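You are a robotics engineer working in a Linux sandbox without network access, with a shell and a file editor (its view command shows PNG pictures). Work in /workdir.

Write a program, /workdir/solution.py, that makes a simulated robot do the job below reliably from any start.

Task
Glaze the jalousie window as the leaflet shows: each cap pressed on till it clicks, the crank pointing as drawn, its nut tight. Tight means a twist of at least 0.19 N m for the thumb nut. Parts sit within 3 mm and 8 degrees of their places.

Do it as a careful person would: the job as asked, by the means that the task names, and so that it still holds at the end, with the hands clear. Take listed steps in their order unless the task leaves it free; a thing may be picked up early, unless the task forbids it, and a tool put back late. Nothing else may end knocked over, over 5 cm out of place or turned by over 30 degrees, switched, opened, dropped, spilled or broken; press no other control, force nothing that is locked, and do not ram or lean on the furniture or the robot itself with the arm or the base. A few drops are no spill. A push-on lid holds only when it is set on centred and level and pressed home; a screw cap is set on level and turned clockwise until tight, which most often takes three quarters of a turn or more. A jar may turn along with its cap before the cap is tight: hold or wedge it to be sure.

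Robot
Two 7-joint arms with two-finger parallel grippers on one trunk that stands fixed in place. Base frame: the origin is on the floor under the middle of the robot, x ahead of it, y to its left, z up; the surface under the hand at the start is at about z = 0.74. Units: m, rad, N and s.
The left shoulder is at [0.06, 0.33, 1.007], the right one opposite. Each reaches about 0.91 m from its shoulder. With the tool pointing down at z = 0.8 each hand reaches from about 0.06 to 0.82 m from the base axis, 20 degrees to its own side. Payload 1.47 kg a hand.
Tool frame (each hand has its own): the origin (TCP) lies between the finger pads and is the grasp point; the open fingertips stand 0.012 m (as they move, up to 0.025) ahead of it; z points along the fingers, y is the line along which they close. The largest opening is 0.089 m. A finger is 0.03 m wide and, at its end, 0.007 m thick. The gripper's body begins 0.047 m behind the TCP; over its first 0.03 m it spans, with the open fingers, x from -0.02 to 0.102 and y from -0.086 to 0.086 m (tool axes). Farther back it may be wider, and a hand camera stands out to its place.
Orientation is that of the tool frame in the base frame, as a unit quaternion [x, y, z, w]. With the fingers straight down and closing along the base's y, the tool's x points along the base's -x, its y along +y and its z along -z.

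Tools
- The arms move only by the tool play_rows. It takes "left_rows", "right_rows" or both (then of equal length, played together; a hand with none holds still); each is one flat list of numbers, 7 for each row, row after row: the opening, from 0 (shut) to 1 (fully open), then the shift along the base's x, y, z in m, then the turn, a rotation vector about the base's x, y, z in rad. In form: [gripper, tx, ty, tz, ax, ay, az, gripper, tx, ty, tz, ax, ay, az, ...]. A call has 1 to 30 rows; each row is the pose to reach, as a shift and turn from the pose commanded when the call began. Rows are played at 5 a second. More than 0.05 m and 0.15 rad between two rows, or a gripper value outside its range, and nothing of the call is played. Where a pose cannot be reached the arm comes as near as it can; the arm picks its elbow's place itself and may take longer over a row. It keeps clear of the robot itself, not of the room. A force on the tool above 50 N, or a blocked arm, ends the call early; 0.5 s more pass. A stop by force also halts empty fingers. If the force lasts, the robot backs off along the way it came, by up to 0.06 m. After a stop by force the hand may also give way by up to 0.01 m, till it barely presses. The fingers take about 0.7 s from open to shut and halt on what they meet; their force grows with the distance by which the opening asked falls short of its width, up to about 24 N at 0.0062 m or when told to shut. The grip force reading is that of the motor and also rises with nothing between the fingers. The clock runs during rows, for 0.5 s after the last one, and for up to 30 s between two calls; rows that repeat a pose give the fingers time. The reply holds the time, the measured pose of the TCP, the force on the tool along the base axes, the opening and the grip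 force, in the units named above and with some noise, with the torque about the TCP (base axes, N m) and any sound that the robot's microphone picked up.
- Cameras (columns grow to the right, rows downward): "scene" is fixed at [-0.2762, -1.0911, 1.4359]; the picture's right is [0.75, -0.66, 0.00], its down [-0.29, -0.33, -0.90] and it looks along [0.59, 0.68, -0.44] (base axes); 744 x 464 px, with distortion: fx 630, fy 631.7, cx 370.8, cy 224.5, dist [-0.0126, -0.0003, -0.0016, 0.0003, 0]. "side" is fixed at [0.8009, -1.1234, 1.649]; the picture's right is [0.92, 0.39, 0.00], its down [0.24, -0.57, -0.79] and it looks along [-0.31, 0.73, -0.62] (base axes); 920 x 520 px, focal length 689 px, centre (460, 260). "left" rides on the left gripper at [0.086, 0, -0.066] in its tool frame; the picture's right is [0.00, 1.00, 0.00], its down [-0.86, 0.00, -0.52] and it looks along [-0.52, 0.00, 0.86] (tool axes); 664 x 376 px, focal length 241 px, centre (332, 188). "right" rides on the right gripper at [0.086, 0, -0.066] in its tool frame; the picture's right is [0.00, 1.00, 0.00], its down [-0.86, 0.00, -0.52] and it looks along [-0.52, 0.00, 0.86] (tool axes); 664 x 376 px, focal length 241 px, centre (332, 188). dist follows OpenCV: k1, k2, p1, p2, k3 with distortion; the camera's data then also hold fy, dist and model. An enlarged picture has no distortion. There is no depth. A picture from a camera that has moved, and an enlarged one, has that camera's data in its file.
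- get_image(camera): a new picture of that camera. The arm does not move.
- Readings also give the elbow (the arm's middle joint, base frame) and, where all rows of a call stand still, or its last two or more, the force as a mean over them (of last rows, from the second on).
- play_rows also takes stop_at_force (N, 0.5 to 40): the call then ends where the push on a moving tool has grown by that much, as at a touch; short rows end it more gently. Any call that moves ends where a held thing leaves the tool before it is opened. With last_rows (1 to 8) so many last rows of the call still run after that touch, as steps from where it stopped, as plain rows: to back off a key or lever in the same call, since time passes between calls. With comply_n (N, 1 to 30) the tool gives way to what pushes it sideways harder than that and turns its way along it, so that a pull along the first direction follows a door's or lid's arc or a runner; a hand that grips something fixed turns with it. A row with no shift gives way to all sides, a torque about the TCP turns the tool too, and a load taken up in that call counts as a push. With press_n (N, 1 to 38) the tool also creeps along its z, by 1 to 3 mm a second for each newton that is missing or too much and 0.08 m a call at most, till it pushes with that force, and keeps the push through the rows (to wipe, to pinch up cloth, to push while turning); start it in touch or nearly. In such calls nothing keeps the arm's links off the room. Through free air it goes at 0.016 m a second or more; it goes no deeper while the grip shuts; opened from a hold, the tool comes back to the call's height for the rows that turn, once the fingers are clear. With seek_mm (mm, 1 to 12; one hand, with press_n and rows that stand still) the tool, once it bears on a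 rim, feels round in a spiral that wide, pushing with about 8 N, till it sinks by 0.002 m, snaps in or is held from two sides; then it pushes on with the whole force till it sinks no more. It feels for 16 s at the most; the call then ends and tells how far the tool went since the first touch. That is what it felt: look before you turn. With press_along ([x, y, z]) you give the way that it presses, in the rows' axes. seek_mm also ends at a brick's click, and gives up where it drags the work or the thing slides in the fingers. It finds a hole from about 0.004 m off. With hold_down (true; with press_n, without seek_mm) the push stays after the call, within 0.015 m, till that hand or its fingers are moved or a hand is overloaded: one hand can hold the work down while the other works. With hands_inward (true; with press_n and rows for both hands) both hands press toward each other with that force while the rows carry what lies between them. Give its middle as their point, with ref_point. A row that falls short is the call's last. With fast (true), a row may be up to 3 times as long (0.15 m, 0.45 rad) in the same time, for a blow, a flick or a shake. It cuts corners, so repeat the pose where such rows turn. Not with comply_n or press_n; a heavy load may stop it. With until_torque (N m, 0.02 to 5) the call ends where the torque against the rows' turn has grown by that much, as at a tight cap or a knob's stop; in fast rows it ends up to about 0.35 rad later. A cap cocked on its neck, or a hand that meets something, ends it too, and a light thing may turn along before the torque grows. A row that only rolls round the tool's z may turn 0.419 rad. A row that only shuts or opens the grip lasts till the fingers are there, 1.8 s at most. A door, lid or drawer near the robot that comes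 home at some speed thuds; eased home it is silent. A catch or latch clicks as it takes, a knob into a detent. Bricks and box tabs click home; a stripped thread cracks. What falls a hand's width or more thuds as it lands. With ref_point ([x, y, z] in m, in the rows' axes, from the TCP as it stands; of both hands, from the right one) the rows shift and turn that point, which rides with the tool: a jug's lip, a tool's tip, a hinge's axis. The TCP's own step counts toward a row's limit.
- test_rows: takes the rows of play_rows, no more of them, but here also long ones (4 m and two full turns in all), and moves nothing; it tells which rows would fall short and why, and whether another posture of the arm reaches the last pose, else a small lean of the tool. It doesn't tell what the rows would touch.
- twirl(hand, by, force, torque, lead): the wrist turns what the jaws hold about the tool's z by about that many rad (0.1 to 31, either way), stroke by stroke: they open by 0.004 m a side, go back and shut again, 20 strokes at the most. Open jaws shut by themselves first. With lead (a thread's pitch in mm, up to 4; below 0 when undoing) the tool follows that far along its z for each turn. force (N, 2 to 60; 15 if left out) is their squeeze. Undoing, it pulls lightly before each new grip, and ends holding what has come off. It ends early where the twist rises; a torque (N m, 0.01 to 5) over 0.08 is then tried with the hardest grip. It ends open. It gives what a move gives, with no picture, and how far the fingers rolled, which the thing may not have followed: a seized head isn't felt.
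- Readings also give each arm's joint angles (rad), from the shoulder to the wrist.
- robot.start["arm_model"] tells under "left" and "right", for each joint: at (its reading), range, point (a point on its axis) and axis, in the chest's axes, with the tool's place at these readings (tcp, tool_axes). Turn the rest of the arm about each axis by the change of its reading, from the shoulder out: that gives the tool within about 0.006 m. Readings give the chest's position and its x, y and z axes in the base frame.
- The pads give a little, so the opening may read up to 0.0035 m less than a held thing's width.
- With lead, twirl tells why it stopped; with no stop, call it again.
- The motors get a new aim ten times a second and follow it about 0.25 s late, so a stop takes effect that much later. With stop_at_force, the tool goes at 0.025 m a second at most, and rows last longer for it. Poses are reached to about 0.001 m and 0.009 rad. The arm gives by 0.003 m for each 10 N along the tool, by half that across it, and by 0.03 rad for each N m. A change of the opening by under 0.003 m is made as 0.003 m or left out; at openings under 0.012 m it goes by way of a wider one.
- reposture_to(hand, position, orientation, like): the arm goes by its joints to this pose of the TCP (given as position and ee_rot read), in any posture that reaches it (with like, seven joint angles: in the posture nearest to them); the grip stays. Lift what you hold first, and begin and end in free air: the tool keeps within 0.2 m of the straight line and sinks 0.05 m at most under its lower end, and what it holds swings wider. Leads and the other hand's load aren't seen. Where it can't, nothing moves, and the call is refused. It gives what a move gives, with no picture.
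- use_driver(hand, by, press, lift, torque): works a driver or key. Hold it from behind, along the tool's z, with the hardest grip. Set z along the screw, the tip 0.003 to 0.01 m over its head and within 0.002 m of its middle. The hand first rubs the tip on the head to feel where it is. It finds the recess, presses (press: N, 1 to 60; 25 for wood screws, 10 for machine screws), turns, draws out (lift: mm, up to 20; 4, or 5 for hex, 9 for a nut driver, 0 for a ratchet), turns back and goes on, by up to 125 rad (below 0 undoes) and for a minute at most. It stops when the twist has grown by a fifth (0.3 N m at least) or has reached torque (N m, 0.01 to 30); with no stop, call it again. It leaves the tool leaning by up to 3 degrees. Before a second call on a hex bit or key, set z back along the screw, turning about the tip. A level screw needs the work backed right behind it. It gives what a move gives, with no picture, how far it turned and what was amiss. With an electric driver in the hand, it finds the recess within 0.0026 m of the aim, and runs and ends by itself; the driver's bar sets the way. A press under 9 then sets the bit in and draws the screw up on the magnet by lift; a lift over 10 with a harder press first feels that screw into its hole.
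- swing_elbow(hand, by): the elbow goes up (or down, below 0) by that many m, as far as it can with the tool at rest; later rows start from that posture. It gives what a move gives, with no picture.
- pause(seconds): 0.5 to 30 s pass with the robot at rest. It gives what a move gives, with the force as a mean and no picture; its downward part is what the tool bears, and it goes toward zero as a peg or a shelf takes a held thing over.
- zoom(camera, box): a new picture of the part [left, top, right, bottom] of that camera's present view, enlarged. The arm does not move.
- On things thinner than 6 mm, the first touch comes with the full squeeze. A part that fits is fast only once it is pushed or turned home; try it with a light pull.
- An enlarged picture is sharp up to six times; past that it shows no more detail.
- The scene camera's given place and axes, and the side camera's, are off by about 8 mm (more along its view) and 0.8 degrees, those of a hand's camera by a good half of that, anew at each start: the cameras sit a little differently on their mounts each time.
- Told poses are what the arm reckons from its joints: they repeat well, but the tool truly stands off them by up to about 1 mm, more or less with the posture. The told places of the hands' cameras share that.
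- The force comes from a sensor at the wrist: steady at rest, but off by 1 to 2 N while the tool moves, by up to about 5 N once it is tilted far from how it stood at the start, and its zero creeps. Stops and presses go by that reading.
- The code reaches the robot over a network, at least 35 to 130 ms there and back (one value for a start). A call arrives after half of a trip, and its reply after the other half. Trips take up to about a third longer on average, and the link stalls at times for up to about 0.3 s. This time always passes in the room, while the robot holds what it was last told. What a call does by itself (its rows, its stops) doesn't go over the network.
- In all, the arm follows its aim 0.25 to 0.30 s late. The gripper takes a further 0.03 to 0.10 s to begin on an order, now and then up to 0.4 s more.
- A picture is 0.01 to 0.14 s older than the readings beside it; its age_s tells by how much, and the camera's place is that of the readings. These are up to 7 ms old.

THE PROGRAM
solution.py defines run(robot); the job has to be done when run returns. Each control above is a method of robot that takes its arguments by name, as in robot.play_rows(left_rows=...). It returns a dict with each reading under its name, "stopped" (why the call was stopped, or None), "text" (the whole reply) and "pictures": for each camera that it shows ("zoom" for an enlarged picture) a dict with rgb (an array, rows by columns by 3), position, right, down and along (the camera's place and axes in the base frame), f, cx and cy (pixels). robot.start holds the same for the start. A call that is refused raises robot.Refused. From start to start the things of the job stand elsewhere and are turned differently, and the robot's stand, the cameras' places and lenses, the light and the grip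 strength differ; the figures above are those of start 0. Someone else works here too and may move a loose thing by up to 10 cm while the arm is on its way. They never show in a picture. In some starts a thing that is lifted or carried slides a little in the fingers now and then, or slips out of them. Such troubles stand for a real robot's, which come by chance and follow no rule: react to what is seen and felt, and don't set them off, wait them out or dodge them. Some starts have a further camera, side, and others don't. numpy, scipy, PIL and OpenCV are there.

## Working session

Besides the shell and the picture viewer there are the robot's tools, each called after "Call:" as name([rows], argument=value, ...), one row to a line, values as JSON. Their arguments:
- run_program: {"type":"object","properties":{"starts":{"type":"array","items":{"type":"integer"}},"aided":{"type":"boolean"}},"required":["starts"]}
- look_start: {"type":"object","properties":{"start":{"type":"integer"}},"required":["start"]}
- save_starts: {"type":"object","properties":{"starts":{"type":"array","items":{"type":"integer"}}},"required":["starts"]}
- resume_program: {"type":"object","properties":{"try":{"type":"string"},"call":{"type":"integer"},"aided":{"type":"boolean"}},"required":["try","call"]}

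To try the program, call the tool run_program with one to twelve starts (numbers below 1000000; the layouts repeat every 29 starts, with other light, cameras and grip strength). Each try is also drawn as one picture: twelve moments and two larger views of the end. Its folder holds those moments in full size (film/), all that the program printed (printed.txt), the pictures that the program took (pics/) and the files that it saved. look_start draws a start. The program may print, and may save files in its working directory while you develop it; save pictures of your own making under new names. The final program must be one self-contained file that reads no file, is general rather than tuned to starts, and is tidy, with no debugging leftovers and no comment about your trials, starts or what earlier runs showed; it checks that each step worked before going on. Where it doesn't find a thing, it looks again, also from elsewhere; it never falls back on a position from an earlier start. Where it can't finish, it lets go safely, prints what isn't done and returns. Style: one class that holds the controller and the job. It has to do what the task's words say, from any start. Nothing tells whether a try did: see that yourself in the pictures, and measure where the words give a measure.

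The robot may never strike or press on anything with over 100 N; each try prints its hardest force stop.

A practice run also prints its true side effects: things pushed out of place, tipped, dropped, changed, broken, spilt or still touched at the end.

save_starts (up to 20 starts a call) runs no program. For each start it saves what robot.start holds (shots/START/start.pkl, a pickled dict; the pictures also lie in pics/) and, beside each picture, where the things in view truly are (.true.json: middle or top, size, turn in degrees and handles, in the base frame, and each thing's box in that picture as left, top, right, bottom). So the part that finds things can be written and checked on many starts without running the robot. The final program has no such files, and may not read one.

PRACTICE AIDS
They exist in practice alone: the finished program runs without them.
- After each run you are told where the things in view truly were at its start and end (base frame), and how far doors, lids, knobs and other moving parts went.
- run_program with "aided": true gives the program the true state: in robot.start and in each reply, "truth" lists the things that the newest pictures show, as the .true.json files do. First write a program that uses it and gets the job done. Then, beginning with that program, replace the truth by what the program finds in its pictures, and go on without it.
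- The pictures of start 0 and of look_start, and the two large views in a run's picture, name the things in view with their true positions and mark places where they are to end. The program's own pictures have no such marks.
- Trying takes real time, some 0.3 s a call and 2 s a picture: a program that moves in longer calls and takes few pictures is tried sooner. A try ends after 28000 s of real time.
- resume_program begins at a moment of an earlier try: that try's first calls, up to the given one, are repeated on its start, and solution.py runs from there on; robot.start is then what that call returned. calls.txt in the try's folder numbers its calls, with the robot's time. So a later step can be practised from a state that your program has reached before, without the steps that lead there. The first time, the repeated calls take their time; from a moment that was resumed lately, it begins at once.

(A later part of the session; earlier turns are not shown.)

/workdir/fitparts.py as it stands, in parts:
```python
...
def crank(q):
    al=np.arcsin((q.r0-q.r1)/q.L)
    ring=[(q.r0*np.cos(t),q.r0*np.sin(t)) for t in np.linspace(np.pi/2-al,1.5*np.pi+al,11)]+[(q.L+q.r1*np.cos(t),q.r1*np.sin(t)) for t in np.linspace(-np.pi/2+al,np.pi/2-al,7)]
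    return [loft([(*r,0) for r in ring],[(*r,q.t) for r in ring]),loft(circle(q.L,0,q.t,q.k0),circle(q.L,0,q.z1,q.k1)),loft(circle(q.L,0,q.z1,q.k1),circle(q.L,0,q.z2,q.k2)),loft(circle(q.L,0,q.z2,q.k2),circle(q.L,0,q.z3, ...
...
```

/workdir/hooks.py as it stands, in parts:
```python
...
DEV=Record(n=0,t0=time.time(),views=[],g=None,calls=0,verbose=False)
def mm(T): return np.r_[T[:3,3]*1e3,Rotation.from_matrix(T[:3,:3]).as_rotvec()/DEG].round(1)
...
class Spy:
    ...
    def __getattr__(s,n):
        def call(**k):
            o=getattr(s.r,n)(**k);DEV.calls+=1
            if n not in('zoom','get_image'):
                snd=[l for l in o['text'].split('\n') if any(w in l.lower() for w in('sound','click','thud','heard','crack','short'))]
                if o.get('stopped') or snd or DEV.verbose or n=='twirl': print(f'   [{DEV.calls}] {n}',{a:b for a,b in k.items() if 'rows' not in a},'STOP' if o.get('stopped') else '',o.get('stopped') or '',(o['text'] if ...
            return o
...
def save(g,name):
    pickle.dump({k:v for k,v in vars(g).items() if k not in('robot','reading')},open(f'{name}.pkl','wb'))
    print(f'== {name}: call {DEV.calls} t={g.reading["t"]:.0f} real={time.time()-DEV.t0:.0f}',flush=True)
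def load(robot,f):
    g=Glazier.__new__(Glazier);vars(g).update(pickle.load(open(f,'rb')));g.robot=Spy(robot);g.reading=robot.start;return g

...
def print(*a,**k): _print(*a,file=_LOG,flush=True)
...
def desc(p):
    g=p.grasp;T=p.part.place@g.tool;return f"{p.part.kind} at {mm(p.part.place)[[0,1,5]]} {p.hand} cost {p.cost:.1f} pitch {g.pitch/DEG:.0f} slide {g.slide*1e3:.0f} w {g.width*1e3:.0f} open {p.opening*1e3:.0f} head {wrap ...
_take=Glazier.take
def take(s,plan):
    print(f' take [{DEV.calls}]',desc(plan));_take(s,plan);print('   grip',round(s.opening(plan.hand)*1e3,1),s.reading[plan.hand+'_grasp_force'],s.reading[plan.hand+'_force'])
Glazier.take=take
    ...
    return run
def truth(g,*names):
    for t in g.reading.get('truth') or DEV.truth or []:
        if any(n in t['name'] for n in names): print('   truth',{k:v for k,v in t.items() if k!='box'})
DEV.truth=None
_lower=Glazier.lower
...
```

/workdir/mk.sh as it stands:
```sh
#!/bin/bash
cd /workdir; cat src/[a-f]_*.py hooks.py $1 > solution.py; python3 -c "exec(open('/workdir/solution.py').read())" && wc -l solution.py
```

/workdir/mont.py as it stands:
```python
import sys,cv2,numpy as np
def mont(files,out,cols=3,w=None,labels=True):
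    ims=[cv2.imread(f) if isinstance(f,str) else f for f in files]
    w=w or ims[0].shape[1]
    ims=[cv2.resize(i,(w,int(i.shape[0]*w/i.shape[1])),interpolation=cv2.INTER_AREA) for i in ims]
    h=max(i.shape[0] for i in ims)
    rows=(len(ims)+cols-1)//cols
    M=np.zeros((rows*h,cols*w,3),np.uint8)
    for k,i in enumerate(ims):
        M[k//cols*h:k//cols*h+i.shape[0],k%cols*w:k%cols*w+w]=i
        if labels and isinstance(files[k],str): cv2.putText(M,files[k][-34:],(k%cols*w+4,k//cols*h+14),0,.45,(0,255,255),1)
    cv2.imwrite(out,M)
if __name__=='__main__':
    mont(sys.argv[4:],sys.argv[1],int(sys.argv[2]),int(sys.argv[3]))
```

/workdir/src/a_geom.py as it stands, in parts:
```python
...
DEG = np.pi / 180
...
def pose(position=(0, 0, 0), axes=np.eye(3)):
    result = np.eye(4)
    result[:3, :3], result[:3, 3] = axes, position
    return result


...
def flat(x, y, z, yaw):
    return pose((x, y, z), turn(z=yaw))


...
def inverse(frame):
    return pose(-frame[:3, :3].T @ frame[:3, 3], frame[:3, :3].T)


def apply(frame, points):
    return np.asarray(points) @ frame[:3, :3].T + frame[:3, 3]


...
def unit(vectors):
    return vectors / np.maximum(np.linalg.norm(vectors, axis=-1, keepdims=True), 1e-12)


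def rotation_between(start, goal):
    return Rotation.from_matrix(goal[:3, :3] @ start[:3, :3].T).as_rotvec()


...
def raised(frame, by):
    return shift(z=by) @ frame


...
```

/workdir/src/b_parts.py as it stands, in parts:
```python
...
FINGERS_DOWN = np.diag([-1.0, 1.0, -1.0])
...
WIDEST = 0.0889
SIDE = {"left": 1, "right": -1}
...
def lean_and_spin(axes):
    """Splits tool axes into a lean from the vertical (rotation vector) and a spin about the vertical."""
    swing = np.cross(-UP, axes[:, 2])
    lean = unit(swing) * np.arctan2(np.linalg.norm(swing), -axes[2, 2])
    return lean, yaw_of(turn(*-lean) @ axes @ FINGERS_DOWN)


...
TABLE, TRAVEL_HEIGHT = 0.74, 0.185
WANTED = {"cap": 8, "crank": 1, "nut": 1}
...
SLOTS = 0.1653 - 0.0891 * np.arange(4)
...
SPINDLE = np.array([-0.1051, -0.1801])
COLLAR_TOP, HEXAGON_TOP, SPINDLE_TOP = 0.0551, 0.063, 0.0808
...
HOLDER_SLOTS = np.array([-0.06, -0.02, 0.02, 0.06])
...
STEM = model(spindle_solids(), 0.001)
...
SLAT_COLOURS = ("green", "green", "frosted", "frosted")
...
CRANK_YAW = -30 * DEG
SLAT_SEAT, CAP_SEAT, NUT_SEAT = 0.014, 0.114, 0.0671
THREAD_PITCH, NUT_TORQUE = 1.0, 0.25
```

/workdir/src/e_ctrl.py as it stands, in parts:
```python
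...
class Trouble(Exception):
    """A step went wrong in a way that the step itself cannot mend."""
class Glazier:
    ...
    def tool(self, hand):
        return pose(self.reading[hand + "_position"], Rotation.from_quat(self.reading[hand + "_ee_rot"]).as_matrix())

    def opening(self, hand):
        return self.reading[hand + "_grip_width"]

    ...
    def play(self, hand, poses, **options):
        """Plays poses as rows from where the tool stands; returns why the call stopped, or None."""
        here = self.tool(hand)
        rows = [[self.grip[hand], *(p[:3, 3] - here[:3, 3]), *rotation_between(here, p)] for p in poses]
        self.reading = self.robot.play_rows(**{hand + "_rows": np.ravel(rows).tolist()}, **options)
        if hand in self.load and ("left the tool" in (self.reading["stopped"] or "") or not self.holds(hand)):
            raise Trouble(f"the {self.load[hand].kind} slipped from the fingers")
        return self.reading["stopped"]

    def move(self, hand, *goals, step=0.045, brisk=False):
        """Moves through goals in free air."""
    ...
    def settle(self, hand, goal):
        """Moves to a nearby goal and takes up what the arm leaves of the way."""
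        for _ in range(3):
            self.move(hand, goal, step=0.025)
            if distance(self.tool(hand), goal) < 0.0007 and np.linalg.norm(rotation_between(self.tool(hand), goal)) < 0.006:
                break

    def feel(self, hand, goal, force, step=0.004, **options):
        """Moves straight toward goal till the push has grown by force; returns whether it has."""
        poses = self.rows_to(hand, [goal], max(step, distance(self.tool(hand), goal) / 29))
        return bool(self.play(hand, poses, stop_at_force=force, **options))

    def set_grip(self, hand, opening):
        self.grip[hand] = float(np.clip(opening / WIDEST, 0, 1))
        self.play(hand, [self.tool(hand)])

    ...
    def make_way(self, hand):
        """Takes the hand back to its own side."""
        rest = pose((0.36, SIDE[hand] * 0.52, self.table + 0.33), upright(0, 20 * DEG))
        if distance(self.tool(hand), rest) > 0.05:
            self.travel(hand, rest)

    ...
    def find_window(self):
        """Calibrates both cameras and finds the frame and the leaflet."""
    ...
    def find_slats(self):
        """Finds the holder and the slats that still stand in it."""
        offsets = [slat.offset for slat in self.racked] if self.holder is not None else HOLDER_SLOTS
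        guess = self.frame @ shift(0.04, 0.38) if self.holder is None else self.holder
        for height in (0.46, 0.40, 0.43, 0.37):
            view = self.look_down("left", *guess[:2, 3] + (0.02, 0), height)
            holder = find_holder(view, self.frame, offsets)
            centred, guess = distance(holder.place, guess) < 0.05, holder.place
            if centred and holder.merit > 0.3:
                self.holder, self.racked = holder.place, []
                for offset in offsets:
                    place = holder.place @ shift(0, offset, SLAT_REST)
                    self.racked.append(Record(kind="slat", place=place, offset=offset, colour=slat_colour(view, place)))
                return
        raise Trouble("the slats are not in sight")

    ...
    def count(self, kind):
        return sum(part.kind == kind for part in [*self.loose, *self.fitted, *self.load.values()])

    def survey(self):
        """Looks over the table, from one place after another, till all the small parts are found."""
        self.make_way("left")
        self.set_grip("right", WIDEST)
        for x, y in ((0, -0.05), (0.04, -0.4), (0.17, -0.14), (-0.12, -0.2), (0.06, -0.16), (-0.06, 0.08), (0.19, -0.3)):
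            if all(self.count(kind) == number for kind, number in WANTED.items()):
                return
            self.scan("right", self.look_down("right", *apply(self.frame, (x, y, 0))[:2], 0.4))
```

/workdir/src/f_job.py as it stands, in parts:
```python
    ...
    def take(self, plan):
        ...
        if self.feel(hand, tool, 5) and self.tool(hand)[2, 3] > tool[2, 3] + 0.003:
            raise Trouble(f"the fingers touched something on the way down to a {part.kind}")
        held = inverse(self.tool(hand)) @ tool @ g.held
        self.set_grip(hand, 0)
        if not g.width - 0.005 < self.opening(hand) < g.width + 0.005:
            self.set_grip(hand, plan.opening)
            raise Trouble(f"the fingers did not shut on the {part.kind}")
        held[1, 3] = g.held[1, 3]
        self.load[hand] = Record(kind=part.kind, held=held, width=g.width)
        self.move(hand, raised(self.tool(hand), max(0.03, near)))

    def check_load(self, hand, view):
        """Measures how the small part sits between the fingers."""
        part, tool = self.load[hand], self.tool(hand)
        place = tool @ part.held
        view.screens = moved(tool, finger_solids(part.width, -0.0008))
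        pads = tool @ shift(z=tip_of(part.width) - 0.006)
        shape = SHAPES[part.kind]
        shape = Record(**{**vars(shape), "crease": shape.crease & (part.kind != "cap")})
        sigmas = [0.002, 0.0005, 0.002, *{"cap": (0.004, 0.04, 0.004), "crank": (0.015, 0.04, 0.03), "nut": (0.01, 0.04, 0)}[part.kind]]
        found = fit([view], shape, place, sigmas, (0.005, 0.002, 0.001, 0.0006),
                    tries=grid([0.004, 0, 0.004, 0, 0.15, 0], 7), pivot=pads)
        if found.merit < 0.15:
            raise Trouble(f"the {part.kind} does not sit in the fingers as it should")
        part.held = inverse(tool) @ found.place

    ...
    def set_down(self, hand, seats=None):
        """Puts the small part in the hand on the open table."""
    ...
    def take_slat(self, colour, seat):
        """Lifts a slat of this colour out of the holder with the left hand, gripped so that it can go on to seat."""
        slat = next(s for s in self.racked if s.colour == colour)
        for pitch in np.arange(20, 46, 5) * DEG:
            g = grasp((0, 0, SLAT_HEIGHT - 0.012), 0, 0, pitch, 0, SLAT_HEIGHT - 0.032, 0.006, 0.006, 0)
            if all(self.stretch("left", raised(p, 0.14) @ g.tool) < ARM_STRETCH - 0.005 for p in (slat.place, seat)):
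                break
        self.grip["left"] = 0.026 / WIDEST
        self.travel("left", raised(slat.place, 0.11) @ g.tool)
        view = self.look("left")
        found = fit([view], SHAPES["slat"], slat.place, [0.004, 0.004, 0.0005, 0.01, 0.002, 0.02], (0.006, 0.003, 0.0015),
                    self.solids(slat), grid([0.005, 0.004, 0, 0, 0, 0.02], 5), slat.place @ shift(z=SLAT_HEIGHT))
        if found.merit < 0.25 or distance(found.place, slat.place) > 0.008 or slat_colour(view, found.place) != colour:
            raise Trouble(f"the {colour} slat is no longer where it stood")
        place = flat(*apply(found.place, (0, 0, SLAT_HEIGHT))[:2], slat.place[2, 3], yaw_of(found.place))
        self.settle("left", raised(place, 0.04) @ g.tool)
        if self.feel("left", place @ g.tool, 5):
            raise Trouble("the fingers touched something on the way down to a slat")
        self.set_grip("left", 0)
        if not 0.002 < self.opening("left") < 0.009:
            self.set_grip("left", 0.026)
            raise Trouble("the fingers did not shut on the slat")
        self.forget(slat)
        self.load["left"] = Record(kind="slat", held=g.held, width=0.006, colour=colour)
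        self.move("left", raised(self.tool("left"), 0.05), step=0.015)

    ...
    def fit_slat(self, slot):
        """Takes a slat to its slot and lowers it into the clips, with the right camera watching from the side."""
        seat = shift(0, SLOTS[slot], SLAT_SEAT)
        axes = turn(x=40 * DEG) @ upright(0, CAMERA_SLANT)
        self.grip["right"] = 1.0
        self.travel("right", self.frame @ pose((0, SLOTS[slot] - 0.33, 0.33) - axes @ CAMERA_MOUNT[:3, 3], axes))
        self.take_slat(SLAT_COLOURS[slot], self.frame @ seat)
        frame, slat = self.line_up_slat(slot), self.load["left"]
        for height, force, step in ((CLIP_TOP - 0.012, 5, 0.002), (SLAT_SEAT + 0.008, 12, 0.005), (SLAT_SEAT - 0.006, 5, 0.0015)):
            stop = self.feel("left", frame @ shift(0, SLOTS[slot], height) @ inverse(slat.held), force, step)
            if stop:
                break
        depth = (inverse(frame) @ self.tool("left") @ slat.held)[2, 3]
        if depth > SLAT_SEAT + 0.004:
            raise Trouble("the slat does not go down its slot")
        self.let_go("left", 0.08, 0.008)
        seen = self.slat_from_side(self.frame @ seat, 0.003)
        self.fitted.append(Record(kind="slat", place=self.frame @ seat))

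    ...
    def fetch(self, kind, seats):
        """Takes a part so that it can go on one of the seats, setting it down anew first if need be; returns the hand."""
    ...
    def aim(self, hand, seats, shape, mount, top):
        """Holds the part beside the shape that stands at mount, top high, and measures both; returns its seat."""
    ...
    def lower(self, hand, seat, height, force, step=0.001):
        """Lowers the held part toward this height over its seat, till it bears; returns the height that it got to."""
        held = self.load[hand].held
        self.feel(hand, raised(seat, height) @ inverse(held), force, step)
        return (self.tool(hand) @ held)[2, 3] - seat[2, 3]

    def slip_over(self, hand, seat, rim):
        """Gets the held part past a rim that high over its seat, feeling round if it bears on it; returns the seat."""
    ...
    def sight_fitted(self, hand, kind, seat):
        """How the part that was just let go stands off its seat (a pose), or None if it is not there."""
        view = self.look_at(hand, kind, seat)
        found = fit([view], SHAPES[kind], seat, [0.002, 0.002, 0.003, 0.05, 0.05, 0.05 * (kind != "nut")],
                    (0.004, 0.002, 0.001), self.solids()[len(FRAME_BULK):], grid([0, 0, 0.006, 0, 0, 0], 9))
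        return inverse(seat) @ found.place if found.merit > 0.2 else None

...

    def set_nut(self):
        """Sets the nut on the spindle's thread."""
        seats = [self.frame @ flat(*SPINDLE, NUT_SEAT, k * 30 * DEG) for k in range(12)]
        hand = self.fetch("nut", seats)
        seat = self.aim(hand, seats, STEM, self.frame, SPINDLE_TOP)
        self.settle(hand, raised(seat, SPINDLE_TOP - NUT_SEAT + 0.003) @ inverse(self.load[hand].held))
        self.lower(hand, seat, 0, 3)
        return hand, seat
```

```bash
cd /workdir; grep -n -v -E '^(left_|chest|right_)' runs/014_start0/log.txt | tail -28 | cut -c1-250; tail -12 runs/014_start0/calls.txt; rm -f v/a.png; python3 mont.py v/a.png 3 500 runs/014_start0/fit/{007,008,009,012,013,014}.jpg
```

```text
30:   [87] lower to 0.0 f3 -> 13.7 [ 0.5  0.4 13.7  0.1 -0.  -0.1] [-0.2, -0.1, -0.4] STOP
31:== nutset: call 87 t=93 real=123
32:   [88] twirl {'hand': 'right', 'by': 12, 'lead': 1.0, 'torque': 0.25}   t: 142.0
53:fingers rolled: 12.008
54:strokes: 6
55:[ 1.1 -0.3 12.3 -1.   0.1 32.3] 142.0
56:   truth {'name': 'window crank', 'centre': [0.387, -0.2, 0.811], 'size': [0.08, 0.024, 0.034], 'yaw': -30.0, 'tilt': 6, 'foot_top_z': [0.79, 0.832]}
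57:   truth {'name': 'thumb nut', 'centre': [0.36, -0.185, 0.819], 'size': [0.025, 0.025, 0.014], 'yaw': 13.0, 'tilt': 0, 'foot_top_z': [0.812, 0.826]}
58:   [90] twirl {'hand': 'right', 'by': 31, 'lead': 1.0, 'torque': 0.25}   t: 205.9
79:fingers rolled: 19.024
80:strokes: 7
81:[   1.3   -2.2    8.3    4.1   -1.8 -158. ] 205.9
82:   truth {'name': 'window crank', 'centre': [0.386, -0.2, 0.812], 'size': [0.08, 0.024, 0.034], 'yaw': -30.0, 'tilt': 4, 'foot_top_z': [0.792, 0.832]}
83:   truth {'name': 'thumb nut', 'centre': [0.36, -0.185, 0.816], 'size': [0.025, 0.025, 0.014], 'yaw': -6.0, 'tilt': 0, 'foot_top_z': [0.809, 0.823]}
84:   [92] twirl {'hand': 'right', 'by': 31, 'lead': 1.0, 'torque': 0.25}   t: 265.2
105:fingers rolled: 9.512
106:strokes: 6
107:[   2.2   -1.7    5.7    3.6   -1.3 -146. ] 265.2
108:   truth {'name': 'window crank', 'centre': [0.385, -0.2, 0.813], 'size': [0.08, 0.024, 0.034], 'yaw': -30.0, 'tilt': 0, 'foot_top_z': [0.796, 0.83]}
109:   truth {'name': 'thumb nut', 'centre': [0.36, -0.185, 0.815], 'size': [0.025, 0.025, 0.014], 'yaw': -148.0, 'tilt': 0, 'foot_top_z': [0.808, 0.822]}
110:   [94] twirl {'hand': 'right', 'by': 31, 'lead': 1.0, 'torque': 0.25}   t: 325.2
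131:fingers rolled: 6.266
132:strokes: 7
133:[ 0.2 -0.9  5.1 -1.6 -0.1 59.4] 325.2
134:   truth {'name': 'window crank', 'centre': [0.385, -0.2, 0.813], 'size': [0.08, 0.024, 0.034], 'yaw': -30.0, 'tilt': 0, 'foot_top_z': [0.796, 0.83]}
135:   truth {'name': 'thumb nut', 'centre': [0.36, -0.185, 0.815], 'size': [0.025, 0.025, 0.014], 'yaw': -150.0, 'tilt': 0, 'foot_top_z': [0.808, 0.822]}
136:== nut: call 95 t=325 real=454
137:   fit#14 [97] sight_fitted m0.51 n92 d [ 0.1 -0.9  1.9 -0.2  1.2 -0. ]
86 91.3 s play_rows
87 93.0 s play_rows
88 142.0 s twirl
89 142.1 s get_image
90 205.9 s twirl
91 205.9 s get_image
92 265.2 s twirl
93 265.3 s get_image
94 325.2 s twirl
95 325.3 s get_image
96 326.7 s play_rows
97 326.7 s zoom
```

View /workdir/v/a.png

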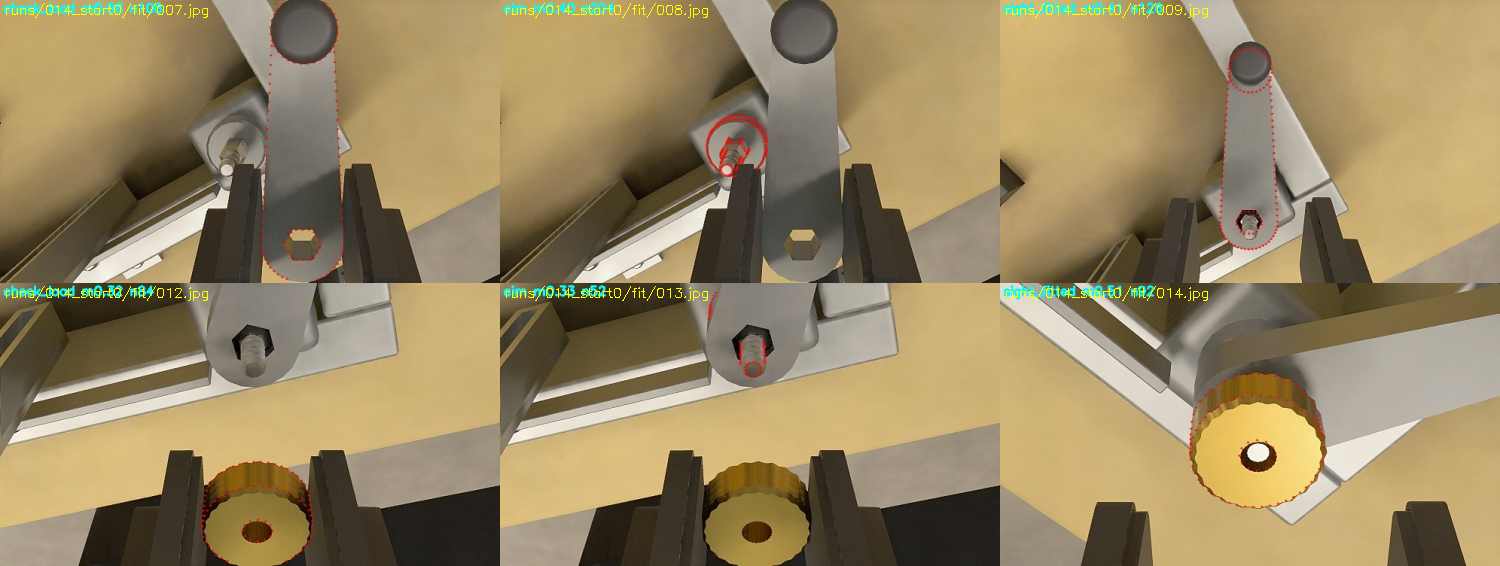

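```bash
cd /workdir; python3 - <<'E'
def sub(f,a,b,n=1):
    s=open(f).read(); assert s.count(a)>=1,(f,a); open(f,'w').write(s.replace(a,b) if n==0 else s.replace(a,b,n))
sub('src/f_job.py','''sigmas = [0.002, 0.0005, 0.002, *{"cap": (0.004, 0.04, 0.004), "crank": (0.015, 0.04, 0.03), "nut": (0.01, 0.04, 0)}[part.kind]]''',
'''sigmas = {"cap": [0.002, 0.0005, 0.002, 0.004, 0.04, 0.004], "crank": [0.002, 0.0005, 0.002, 0.015, 0.04, 0.03],
                  "nut": [0.002, 0.00005, 0.001, 0.005, 0.03, 0]}[part.kind]''')
sub('src/f_job.py','''        self.settle(hand, raised(seat, SPINDLE_TOP - NUT_SEAT + 0.003) @ inverse(self.load[hand].held))
        self.lower(hand, seat, 0, 3)
''','''        seat = self.slip_over(hand, seat, SPINDLE_TOP - NUT_SEAT)
        self.lower(hand, seat, 0, 3)
''')
sub('src/b_parts.py','0.114, 0.0671','0.114, 0.068')
E
cat > e4.py <<'E'
@guarded
def run(robot):
    g=load(robot,'/workdir/runs/014_start0/crank.pkl');DEV.calls=76
    h,seat=g.set_nut();save(g,'nutset')
    p=g.load.pop(h)
    def tr():
        o=g.robot.get_image(camera=h);DEV.truth=o.get('truth');g.reading.pop('truth',0);truth(g,'nut')
    def roll(a,step,lead,**k):
        n=int(np.ceil(abs(a)/step));T=g.tool(h);want=apply(seat,(0,0,0))[:2]-T[:2,3];lean=lean_and_spin(T[:3,:3])[0]
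        rows=[[g.grip[h],*(want*(not lead)),-lead*t/2/np.pi,0,0,-t] for t in a*np.arange(1,n+1)/n]
        g.reading=g.robot.play_rows(**{h+'_rows':np.ravel(rows).tolist()},**k)
        print('  roll',round(a,2),'t',g.reading['t'],mm(inverse(seat)@g.tool(h)@p.held)[:3],(lean_and_spin(g.tool(h)[:3,:3])[0]/DEG)[:2],g.reading[h+'_force'],g.reading[h+'_ft_torque'],g.reading[h+'_joint angles'][6],g.opening(h))
        return g.reading['stopped']
    tr()
    for i in range(14):
        j=g.reading[h+'_joint angles'][6]
        if roll(2.4-j,.41,.001,until_torque=.06): break
        g.set_grip(h,.034);roll(-4.8,.41,0);g.set_grip(h,0)
        if i%2==0: tr()
    tr();save(g,'down')
    for k in range(2):
        g.set_grip(h,.034);roll(-g.reading[h+'_joint angles'][6],.41,0);g.set_grip(h,0);print(g.reading[h+'_ft_torque'])
        for i in range(16):
            roll(.05,.025,.001)
            if abs(g.reading[h+'_ft_torque'][2])>.33: break
        tr()
    g.set_grip(h,.034)
    g.move(h,raised(g.tool(h),.04));g.sight_fitted(h,'nut',seat)
E
./mk.sh e4.py
```

```text
1373 solution.py
```

Call:
resume_program(try="014_start0", call=76, aided=true)

```text
start 0: the program ran to its end; ended at 86 s after 7 calls; force stops 0; side effects: none; picture: runs/015_start0/film.png
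truly, at the start (base frame, m): green slat middle [0.49, 0.353, 0.798], turned -105.0 degrees; green slat middle [0.47, 0.276, 0.798], turned -105.0 degrees; frosted slat middle [0.501, 0.392, 0.798], turned -105.0 degrees; frosted slat middle [0.48, 0.315, 0.798], turned -105.0 degrees; window crank middle [0.346, -0.29, 0.757], turned -8.0 degrees; clip cap middle [0.43, -0.058, 0.748], turned -169.0 degrees; clip cap middle [0.469, 0.018, 0.748], turned 69.0 degrees; clip cap middle [0.664, -0.385, 0.748], turned 147.0 degrees; clip cap middle [0.573, -0.29, 0.748], turned 19.0 degrees; clip cap middle [0.378, -0.396, 0.748], turned -85.0 degrees; clip cap middle [0.525, -0.263, 0.748], turned -26.0 degrees; clip cap middle [0.518, -0.022, 0.748], turned -7.0 degrees; clip cap middle [0.642, -0.029, 0.748], turned -114.0 degrees; thumb nut middle [0.545, -0.528, 0.747], turned -17.0 degrees; slat holder middle [0.485, 0.334, 0.76], turned -105.0 degrees
truly, at the end (base frame, m): green slat middle [0.49, 0.353, 0.798], turned -105.0 degrees; green slat middle [0.47, 0.276, 0.798], turned -105.0 degrees; frosted slat middle [0.501, 0.392, 0.798], turned -105.0 degrees; frosted slat middle [0.48, 0.315, 0.798], turned -105.0 degrees; window crank middle [0.423, -0.128, 0.75], turned -117.0 degrees; clip cap middle [0.43, -0.058, 0.748], turned -169.0 degrees; clip cap middle [0.469, 0.018, 0.748], turned 69.0 degrees; clip cap middle [0.664, -0.385, 0.748], turned 147.0 degrees; clip cap middle [0.573, -0.29, 0.748], turned 19.0 degrees; clip cap middle [0.378, -0.396, 0.748], turned -85.0 degrees; clip cap middle [0.525, -0.263, 0.748], turned -26.0 degrees; clip cap middle [0.518, -0.022, 0.748], turned -7.0 degrees; clip cap middle [0.642, -0.029, 0.748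], turned -114.0 degrees; thumb nut middle [0.42, -0.319, 0.747], turned -62.0 degrees; slat holder middle [0.485, 0.334, 0.76], turned -105.0 degrees
poses[:count], fast=brisk) or distance(self.tool(hand), poses[count - 1]) > 0.012:
       ~~~~~~~~~^^^^^^^^^^^^^^^^^^^^^^^^^^^^^^^^^
  File "solution.py", line 765, in play
    raise Trouble(f"the {self.load[hand].kind} slipped from the fingers")
<run_path>.Trouble: the nut slipped from the fingers

real 64
```

```bash
cd /workdir; W=200 ./lg | tail -90
```

```text
 take [76] nut at [543.1 -528.9 -0. ] right cost 0.0 pitch 0 slide 0 w 25 open 39 head -15
 part#1 nut True m0.44 g0.00 n92 [544.4 -526.9 739.6 -0. ]
 grip 24.8 24.0 [-0.4, 0.0, -0.6]
 [83] {'fast': True} STOP stopped in row 11 (right hand): the held thing left the tool; the commanded pose is now the measured one ['heard: thud']
Traceback (most recent call last):
 File "solution.py", line 1333, in run
 try: f(robot)
 ~^^^^^^^
 File "solution.py", line 1349, in run
 h,seat=g.set_nut();save(g,'nutset')
 ~~~~~~~~~^^
 File "solution.py", line 1276, in set_nut
 seat = self.aim(hand, seats, STEM, self.frame, SPINDLE_TOP)
 File "solution.py", line 1208, in aim
 self.travel(hand, min((shift(*x * unit(over[:2, 0]) + y * over[:2, 1]) @ over
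 ~~~~~~~~~~~^^^^^^^^^^^^^^^^^^^^^^^^^^^^^^^^^^^^^^^^^^^^^^^^^^^^^^^^^^^^^^^^^^
 File "solution.py", line 804, in travel
 self.move(hand, *([up, up] if up[2, 3] > here[2, 3] + 0.01 else []), over,
 ~~~~~~~~~^^^^^^^^^^^^^^^^^^^^^^^^^^^^^^^^^^^^^^^^^^^^^^^^^^^^^^^^^^^^^^^^^
 File "solution.py", line 775, in move
 if self.play(hand, poses[:count], fast=brisk) or distance(self.tool(hand), poses[count - 1]) > 0.012:
 ~~~~~~~~~^^^^^^^^^^^^^^^^^^^^^^^^^^^^^^^^^
 File "solution.py", line 765, in play
 raise Trouble(f"the {self.load[hand].kind} slipped from the fingers")
<run_path>.Trouble: the nut slipped from the fingers
```

View /workdir/runs/015_start0/film.png

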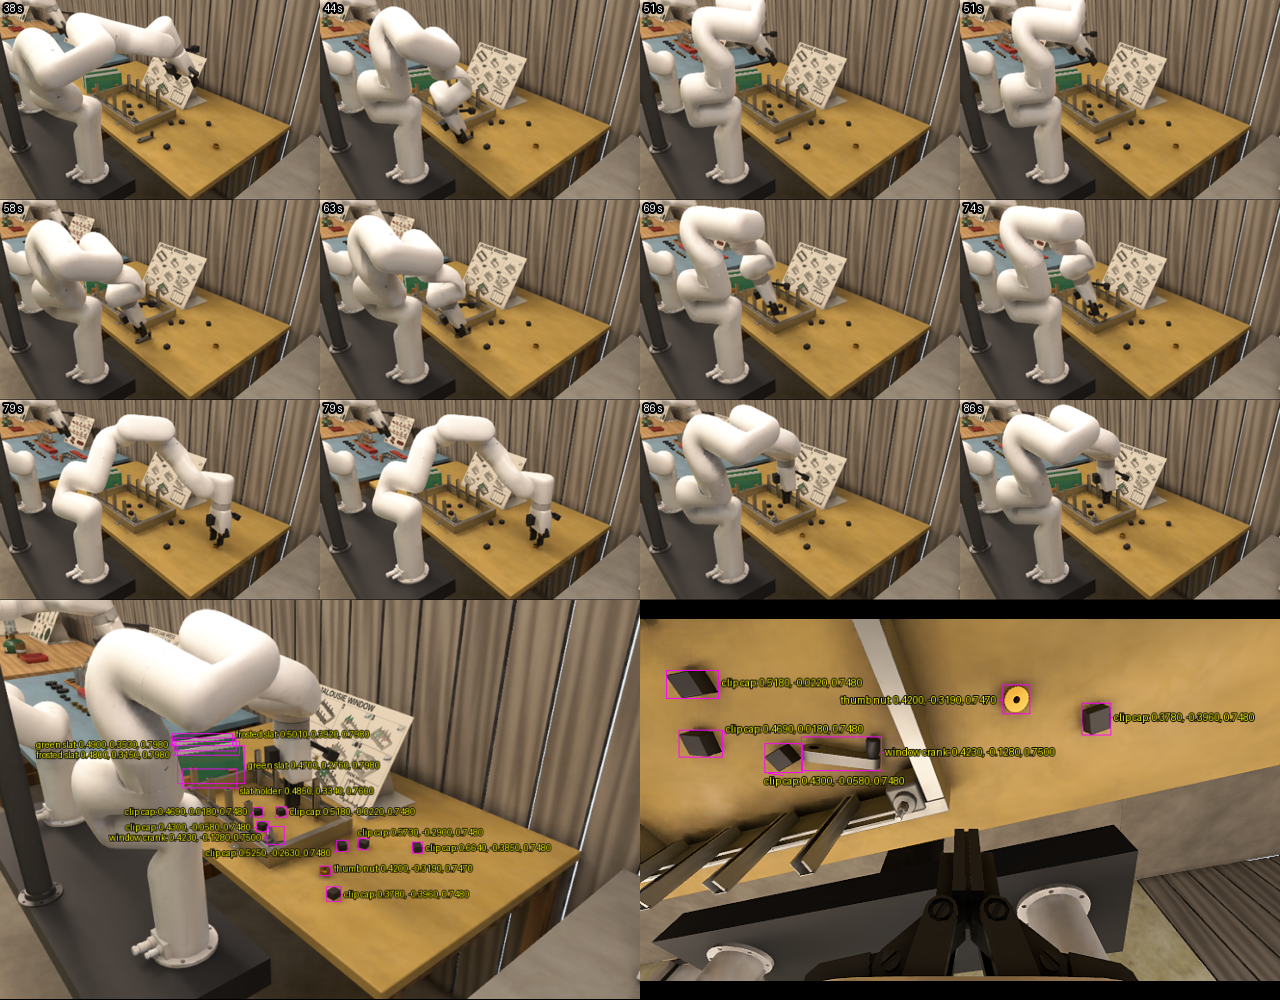

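```bash
cd /workdir; paste <(sed -n 44,90p runs/014_start0/calls.txt) <(sed -n 44,90p runs/015_start0/calls.txt) | head -50; head -3 runs/015_start0/calls.txt
```

```text
44 38.2 s get_image	44 38.2 s get_image
45 38.5 s zoom	45 38.5 s zoom
46 41.4 s play_rows	46 41.4 s play_rows
47 41.5 s zoom	47 41.5 s zoom
48 42.4 s play_rows	48 42.4 s play_rows
49 44.2 s play_rows	49 44.2 s play_rows
50 45.2 s play_rows	50 45.2 s play_rows
51 46.4 s play_rows	51 46.0 s play_rows
52 47.8 s play_rows	52 47.2 s play_rows
53 51.3 s play_rows	53 50.7 s play_rows
54 51.3 s get_image	54 50.8 s get_image
55 54.4 s play_rows	55 53.8 s play_rows
56 54.5 s get_image	56 53.9 s get_image
57 54.7 s zoom	57 54.2 s zoom
58 57.9 s play_rows	58 57.5 s play_rows
59 58.0 s zoom	59 57.6 s zoom
60 58.9 s play_rows	60 58.5 s play_rows
61 59.7 s play_rows	61 59.3 s play_rows
62 61.5 s play_rows	62 61.1 s play_rows
63 62.6 s play_rows	63 62.2 s play_rows
64 63.4 s play_rows	64 63.1 s play_rows
65 66.1 s play_rows	65 65.7 s play_rows
66 66.3 s get_image	66 65.9 s get_image
67 66.4 s zoom	67 66.0 s zoom
68 67.5 s play_rows	68 67.1 s play_rows
69 69.7 s play_rows	69 68.8 s play_rows
70 71.1 s play_rows	70 69.8 s play_rows
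71 74.1 s play_rows	71 71.2 s play_rows
72 75.4 s play_rows	72 72.8 s play_rows
73 76.4 s play_rows	73 73.8 s play_rows
74 77.2 s play_rows	74 74.6 s play_rows
75 77.3 s zoom	75 74.7 s zoom
76 77.4 s get_image	76 74.8 s get_image
77 81.4 s play_rows	77 78.5 s play_rows
78 81.5 s zoom	78 78.6 s zoom
79 82.5 s play_rows	79 79.5 s play_rows
80 84.3 s play_rows	80 81.3 s play_rows
81 85.6 s play_rows	81 82.3 s play_rows
82 86.4 s play_rows	82 83.3 s play_rows
83 90.0 s play_rows	83 86.0 s play_rows
84 90.1 s get_image	
85 90.3 s zoom	
86 91.3 s play_rows	
87 93.0 s play_rows	
88 142.0 s twirl	
89 142.1 s get_image	
90 205.9 s twirl	
1 3.5 s play_rows
2 4.5 s play_rows
3 4.6 s get_image
```

```bash
cd /workdir; python3 - <<'E'
def sub(f,a,b,n=1):
    s=open(f).read(); assert s.count(a)>=1,(f,a); open(f,'w').write(s.replace(a,b) if n==0 else s.replace(a,b,n))
sub('src/e_ctrl.py','''        here = self.tool(hand)
        rows = [[self.grip[hand], *(p[:3, 3] - here[:3, 3]), *rotation_between(here, p)] for p in poses]
''','''        here, turned, rows = self.tool(hand), np.zeros(3), []
        for p in poses:
            short = rotation_between(here, p)
            turned = min((short, short - 2 * np.pi * unit(short)), key=lambda t: np.linalg.norm(t - turned))
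            rows.append([self.grip[hand], *(p[:3, 3] - here[:3, 3]), *turned])
''')
sub('src/e_ctrl.py','''            raise Trouble(f"the {self.load[hand].kind} slipped from the fingers")''','''            raise Trouble(f"the {self.load.pop(hand).kind} slipped from the fingers")''')
sub('src/e_ctrl.py','''        offsets = [slat.offset for slat in self.racked] if self.holder is not None else HOLDER_SLOTS
''','''        offsets = [y for y in HOLDER_SLOTS if y not in [part.offset for part in self.fitted if part.kind == "slat"]]
''')
sub('src/e_ctrl.py','''for part in [*self.loose, *self.fitted, *self.load.values()])''','''for part in [*self.loose, *self.racked, *self.fitted, *self.load.values()])''')
sub('src/e_ctrl.py','''        self.make_way("left")
        self.set_grip("right", WIDEST)
        for x, y in ((0, -0.05), (0.04, -0.4), (0.17, -0.14), (-0.12, -0.2), (0.06, -0.16), (-0.06, 0.08), (0.19, -0.3)):
            if all(self.count(kind) == number for kind, number in WANTED.items()):
                return
''','''        for x, y in ((0, -0.05), (0.04, -0.4), (0.17, -0.14), (-0.12, -0.2), (0.06, -0.16), (-0.06, 0.08), (0.19, -0.3)):
            if all(self.count(kind) == number for kind, number in WANTED.items()):
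                return
            self.make_way("left")
            self.grip["right"] = 1.0
''')
sub('src/f_job.py','held=g.held, width=0.006, colour=colour)','held=g.held, width=0.006, offset=slat.offset, troubles=0)')
sub('src/f_job.py','held=held, width=g.width)','held=held, width=g.width, troubles=0)')
sub('src/f_job.py','''        self.take_slat(SLAT_COLOURS[slot], self.frame @ seat)
''','''        if "left" not in self.load:
            self.take_slat(SLAT_COLOURS[slot], self.frame @ seat)
''')
sub('src/f_job.py','Record(kind="slat", place=self.frame @ seat))','Record(kind="slat", place=self.frame @ seat, offset=slat.offset))')
sub('src/f_job.py','''        for _ in range(3):
            parts = [part''','''        for hand in self.load:
            return hand
        for _ in range(3):
            parts = [part''')
s=open('src/f_job.py').read()
i=s.index('    def set_nut(')
s=s[:i]+'''    def roll(self, hand, axis, angle, step=0.41, lead=0.0, **options):
        """Turns the upright tool clockwise about the axis, sinking by lead for each turn; returns why it stopped."""
        here, count = self.tool(hand), int(abs(angle) / step) + 1
        start = flat(*axis[:2], here[2, 3], lean_and_spin(here[:3, :3])[1])
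        return self.play(hand, [start @ flat(0, 0, -lead * a / (2 * np.pi), -a) @ pose(axes=FINGERS_DOWN)
                                for a in angle * np.arange(1, count + 1) / count], **options)

    def fit_nut(self):
        """Sets the nut on the spindle and turns it down till it is tight."""
        seats = [self.frame @ flat(*SPINDLE, NUT_SEAT, k * 30 * DEG) for k in range(12)]
        hand = self.fetch("nut", seats)
        seat = self.slip_over(hand, self.aim(hand, seats, STEM, self.frame, SPINDLE_TOP), SPINDLE_TOP - NUT_SEAT)
        self.lower(hand, seat, 0, 3)
        p = self.load.pop(hand)
        self.fitted.append(Record(kind="nut", place=seat))
        g, h = self, hand
        def log(): print('  roll t', g.reading['t'], mm(inverse(seat)@g.tool(h)@p.held)[:3], (lean_and_spin(g.tool(h)[:3,:3])[0]/DEG)[:2], g.reading[h+'_force'], g.reading[h+'_ft_torque'], g.reading[h+'_joint angles'][6], g.opening(h))
        for i in range(14):
            stop = self.roll(hand, seat[:3, 3], 2.2 - self.reading[hand + "_joint angles"][6], lead=0.001, until_torque=0.06)
            log()
            if stop:
                break
            self.set_grip(hand, 0.034)
            self.roll(hand, seat[:3, 3], -4.4)
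            self.set_grip(hand, 0)
            log()
        truth(self, hand, "nut", "crank")
        for k in range(2):
            self.set_grip(hand, 0.034)
            self.roll(hand, seat[:3, 3], -self.reading[hand + "_joint angles"][6])
            self.set_grip(hand, 0)
            log()
            for i in range(16):
                self.roll(hand, seat[:3, 3], 0.05, 0.026)
                log()
                if abs(self.reading[hand + "_ft_torque"][2]) > 0.33:
                    break
            truth(self, hand, "nut", "crank")
        self.set_grip(hand, 0.034)
        self.move(hand, raised(self.tool(hand), 0.04))
        self.sight_fitted(hand, "nut", seat)

    # ------------------------------------------------------------ the job

    def recover(self):
        """After trouble: raises the hands, and gives up a hold that has failed twice."""
        for hand in SIDE:
            if hand not in self.load and self.opening(hand) < 0.002:
                self.set_grip(hand, 0.02)
            height = self.table + TRAVEL_HEIGHT - self.tool(hand)[2, 3]
            if height > 0.005:
                self.feel(hand, raised(self.tool(hand), height), 20, 0.01)
        for hand, part in list(self.load.items()):
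            part.troubles += 1
            if part.troubles > 1 and part.kind != "slat":
                self.set_down(hand)

    def take_stock(self):
        """Looks for whatever is not known."""
        if self.frame is None:
            self.find_window()
        if not self.load:
            if self.count("slat") < len(SLOTS):
                self.find_slats()
            self.survey()

    def attempt(self, task, step):
        """Does a step, anew after trouble; returns whether it is done."""
        for tried in range(6):
            try:
                if tried:
                    self.recover()
                self.take_stock()
                step()
                return True
            except (Trouble, self.robot.Refused) as trouble:
                print(f"{task}: {trouble}")
        return False

    def glaze(self):
        steps = [("clearing the frame", self.clear_frame)]
        steps += [(f"slat {slot + 1}", partial(self.fit_slat, slot)) for slot in range(len(SLOTS))]
        steps += [(f"{'far' if side > 0 else 'near'} cap {slot + 1}", partial(self.fit_cap, side, slot))
                  for side in CAP_SIDES for slot in range(len(SLOTS))]
        steps += [("the crank", self.fit_crank), ("the thumb nut", self.fit_nut)]
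        while steps and self.attempt(*steps[0]):
            steps.pop(0)
        for hand in SIDE:
            self.make_way(hand)
        print("Not done: " + ", ".join(task for task, _ in steps) if steps else "The window is glazed.")
'''
open('src/f_job.py','w').write(s)
s=open('hooks.py').read()
i=s.index('def truth(');j=s.index('DEV.truth=None')
s=s[:i]+'''def truth(g,hand,*names):
    for t in g.robot.get_image(camera=hand).get('truth') or []:
        if any(n in t['name'] for n in names): print('   truth',t['name'],t['centre'],'yaw',t['yaw'],'tilt',t['tilt'],t['foot_top_z'])
_attempt=Glazier.attempt
def attempt(s,task,step):
    r=_attempt(s,task,step);save(s,task.replace(' ','_'));return r
Glazier.attempt=attempt
'''+s[j:]
s=s.replace("print(f'   [{DEV.calls}] {n}',","print(f'   [{DEV.calls}] t={o.get(\"t\")} {n}',")
s=s.replace("print(f' take [{DEV.calls}]',desc(plan));_take(s,plan);print('   grip',","print(f' take [{DEV.calls}]',desc(plan));_take(s,plan);print('   lifted t=',s.reading['t'],")
s=s.replace("return f\"{p.part.kind} at","return f\"{p.part.kind} at")
open('hooks.py','w').write(s)
E
cat > e4.py <<'E'
@guarded
def run(robot):
    g=Glazier(Spy(robot))
    g.attempt('crank',g.fit_crank) and g.attempt('nut',g.fit_nut)
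E
cat > full.py <<'E'
@guarded
def run(robot):
    Glazier(Spy(robot)).glaze()
E
./mk.sh e4.py
```

```text
1441 solution.py
```

Call:
run_program(starts=[1], aided=true)

```text
start 1: the program ran to its end; ended at 198 s after 163 calls; force stops 0; side effects: none; picture: runs/016_start1/film.png
truly, at the start (base frame, m): green slat middle [0.559, 0.49, 0.798], turned -113.0 degrees; green slat middle [0.527, 0.417, 0.798], turned -113.0 degrees; frosted slat middle [0.575, 0.527, 0.798], turned -113.0 degrees; frosted slat middle [0.543, 0.454, 0.798], turned -113.0 degrees; window crank middle [0.465, 0.207, 0.757], turned 173.0 degrees; clip cap middle [0.413, -0.024, 0.748], turned 153.0 degrees; clip cap middle [0.662, -0.294, 0.748], turned -124.0 degrees; clip cap middle [0.506, 0.081, 0.748], turned 70.0 degrees; clip cap middle [0.31, -0.155, 0.748], turned 55.0 degrees; clip cap middle [0.442, -0.219, 0.748], turned 173.0 degrees; clip cap middle [0.586, -0.181, 0.748], turned -4.0 degrees; clip cap middle [0.569, -0.002, 0.748], turned -89.0 degrees; clip cap middle [0.684, -0.249, 0.748], turned 158.0 degrees; thumb nut middle [0.302, -0.234, 0.747], turned -103.0 degrees; slat holder middle [0.551, 0.472, 0.76], turned -113.0 degrees; leaflet middle [0.794, 0.127, 0.873], turned -88.0 degrees
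truly, at the end (base frame, m): green slat middle [0.559, 0.49, 0.798], turned -113.0 degrees; green slat middle [0.527, 0.417, 0.798], turned -113.0 degrees; frosted slat middle [0.575, 0.527, 0.798], turned -113.0 degrees; frosted slat middle [0.543, 0.454, 0.798], turned -113.0 degrees; window crank middle [0.335, -0.05, 0.813], turned -31.0 degrees; clip cap middle [0.413, -0.024, 0.748], turned 153.0 degrees; clip cap middle [0.662, -0.294, 0.748], turned -124.0 degrees; clip cap middle [0.506, 0.081, 0.748], turned 70.0 degrees; clip cap middle [0.31, -0.155, 0.748], turned 55.0 degrees; clip cap middle [0.442, -0.219, 0.748], turned 173.0 degrees; clip cap middle [0.586, -0.181, 0.748], turned -4.0 degrees; clip cap middle [0.569, -0.002, 0.748], turned -89.0 degrees; clip cap middle [0.684, -0.249, 0.748], turned 158.0 degrees; thumb nut middle [0.31, -0.035, 0.815], turned -126.0 degrees; slat holder middle [0.551, 0.472, 0.76], turned -113.0 degrees
real 309
```

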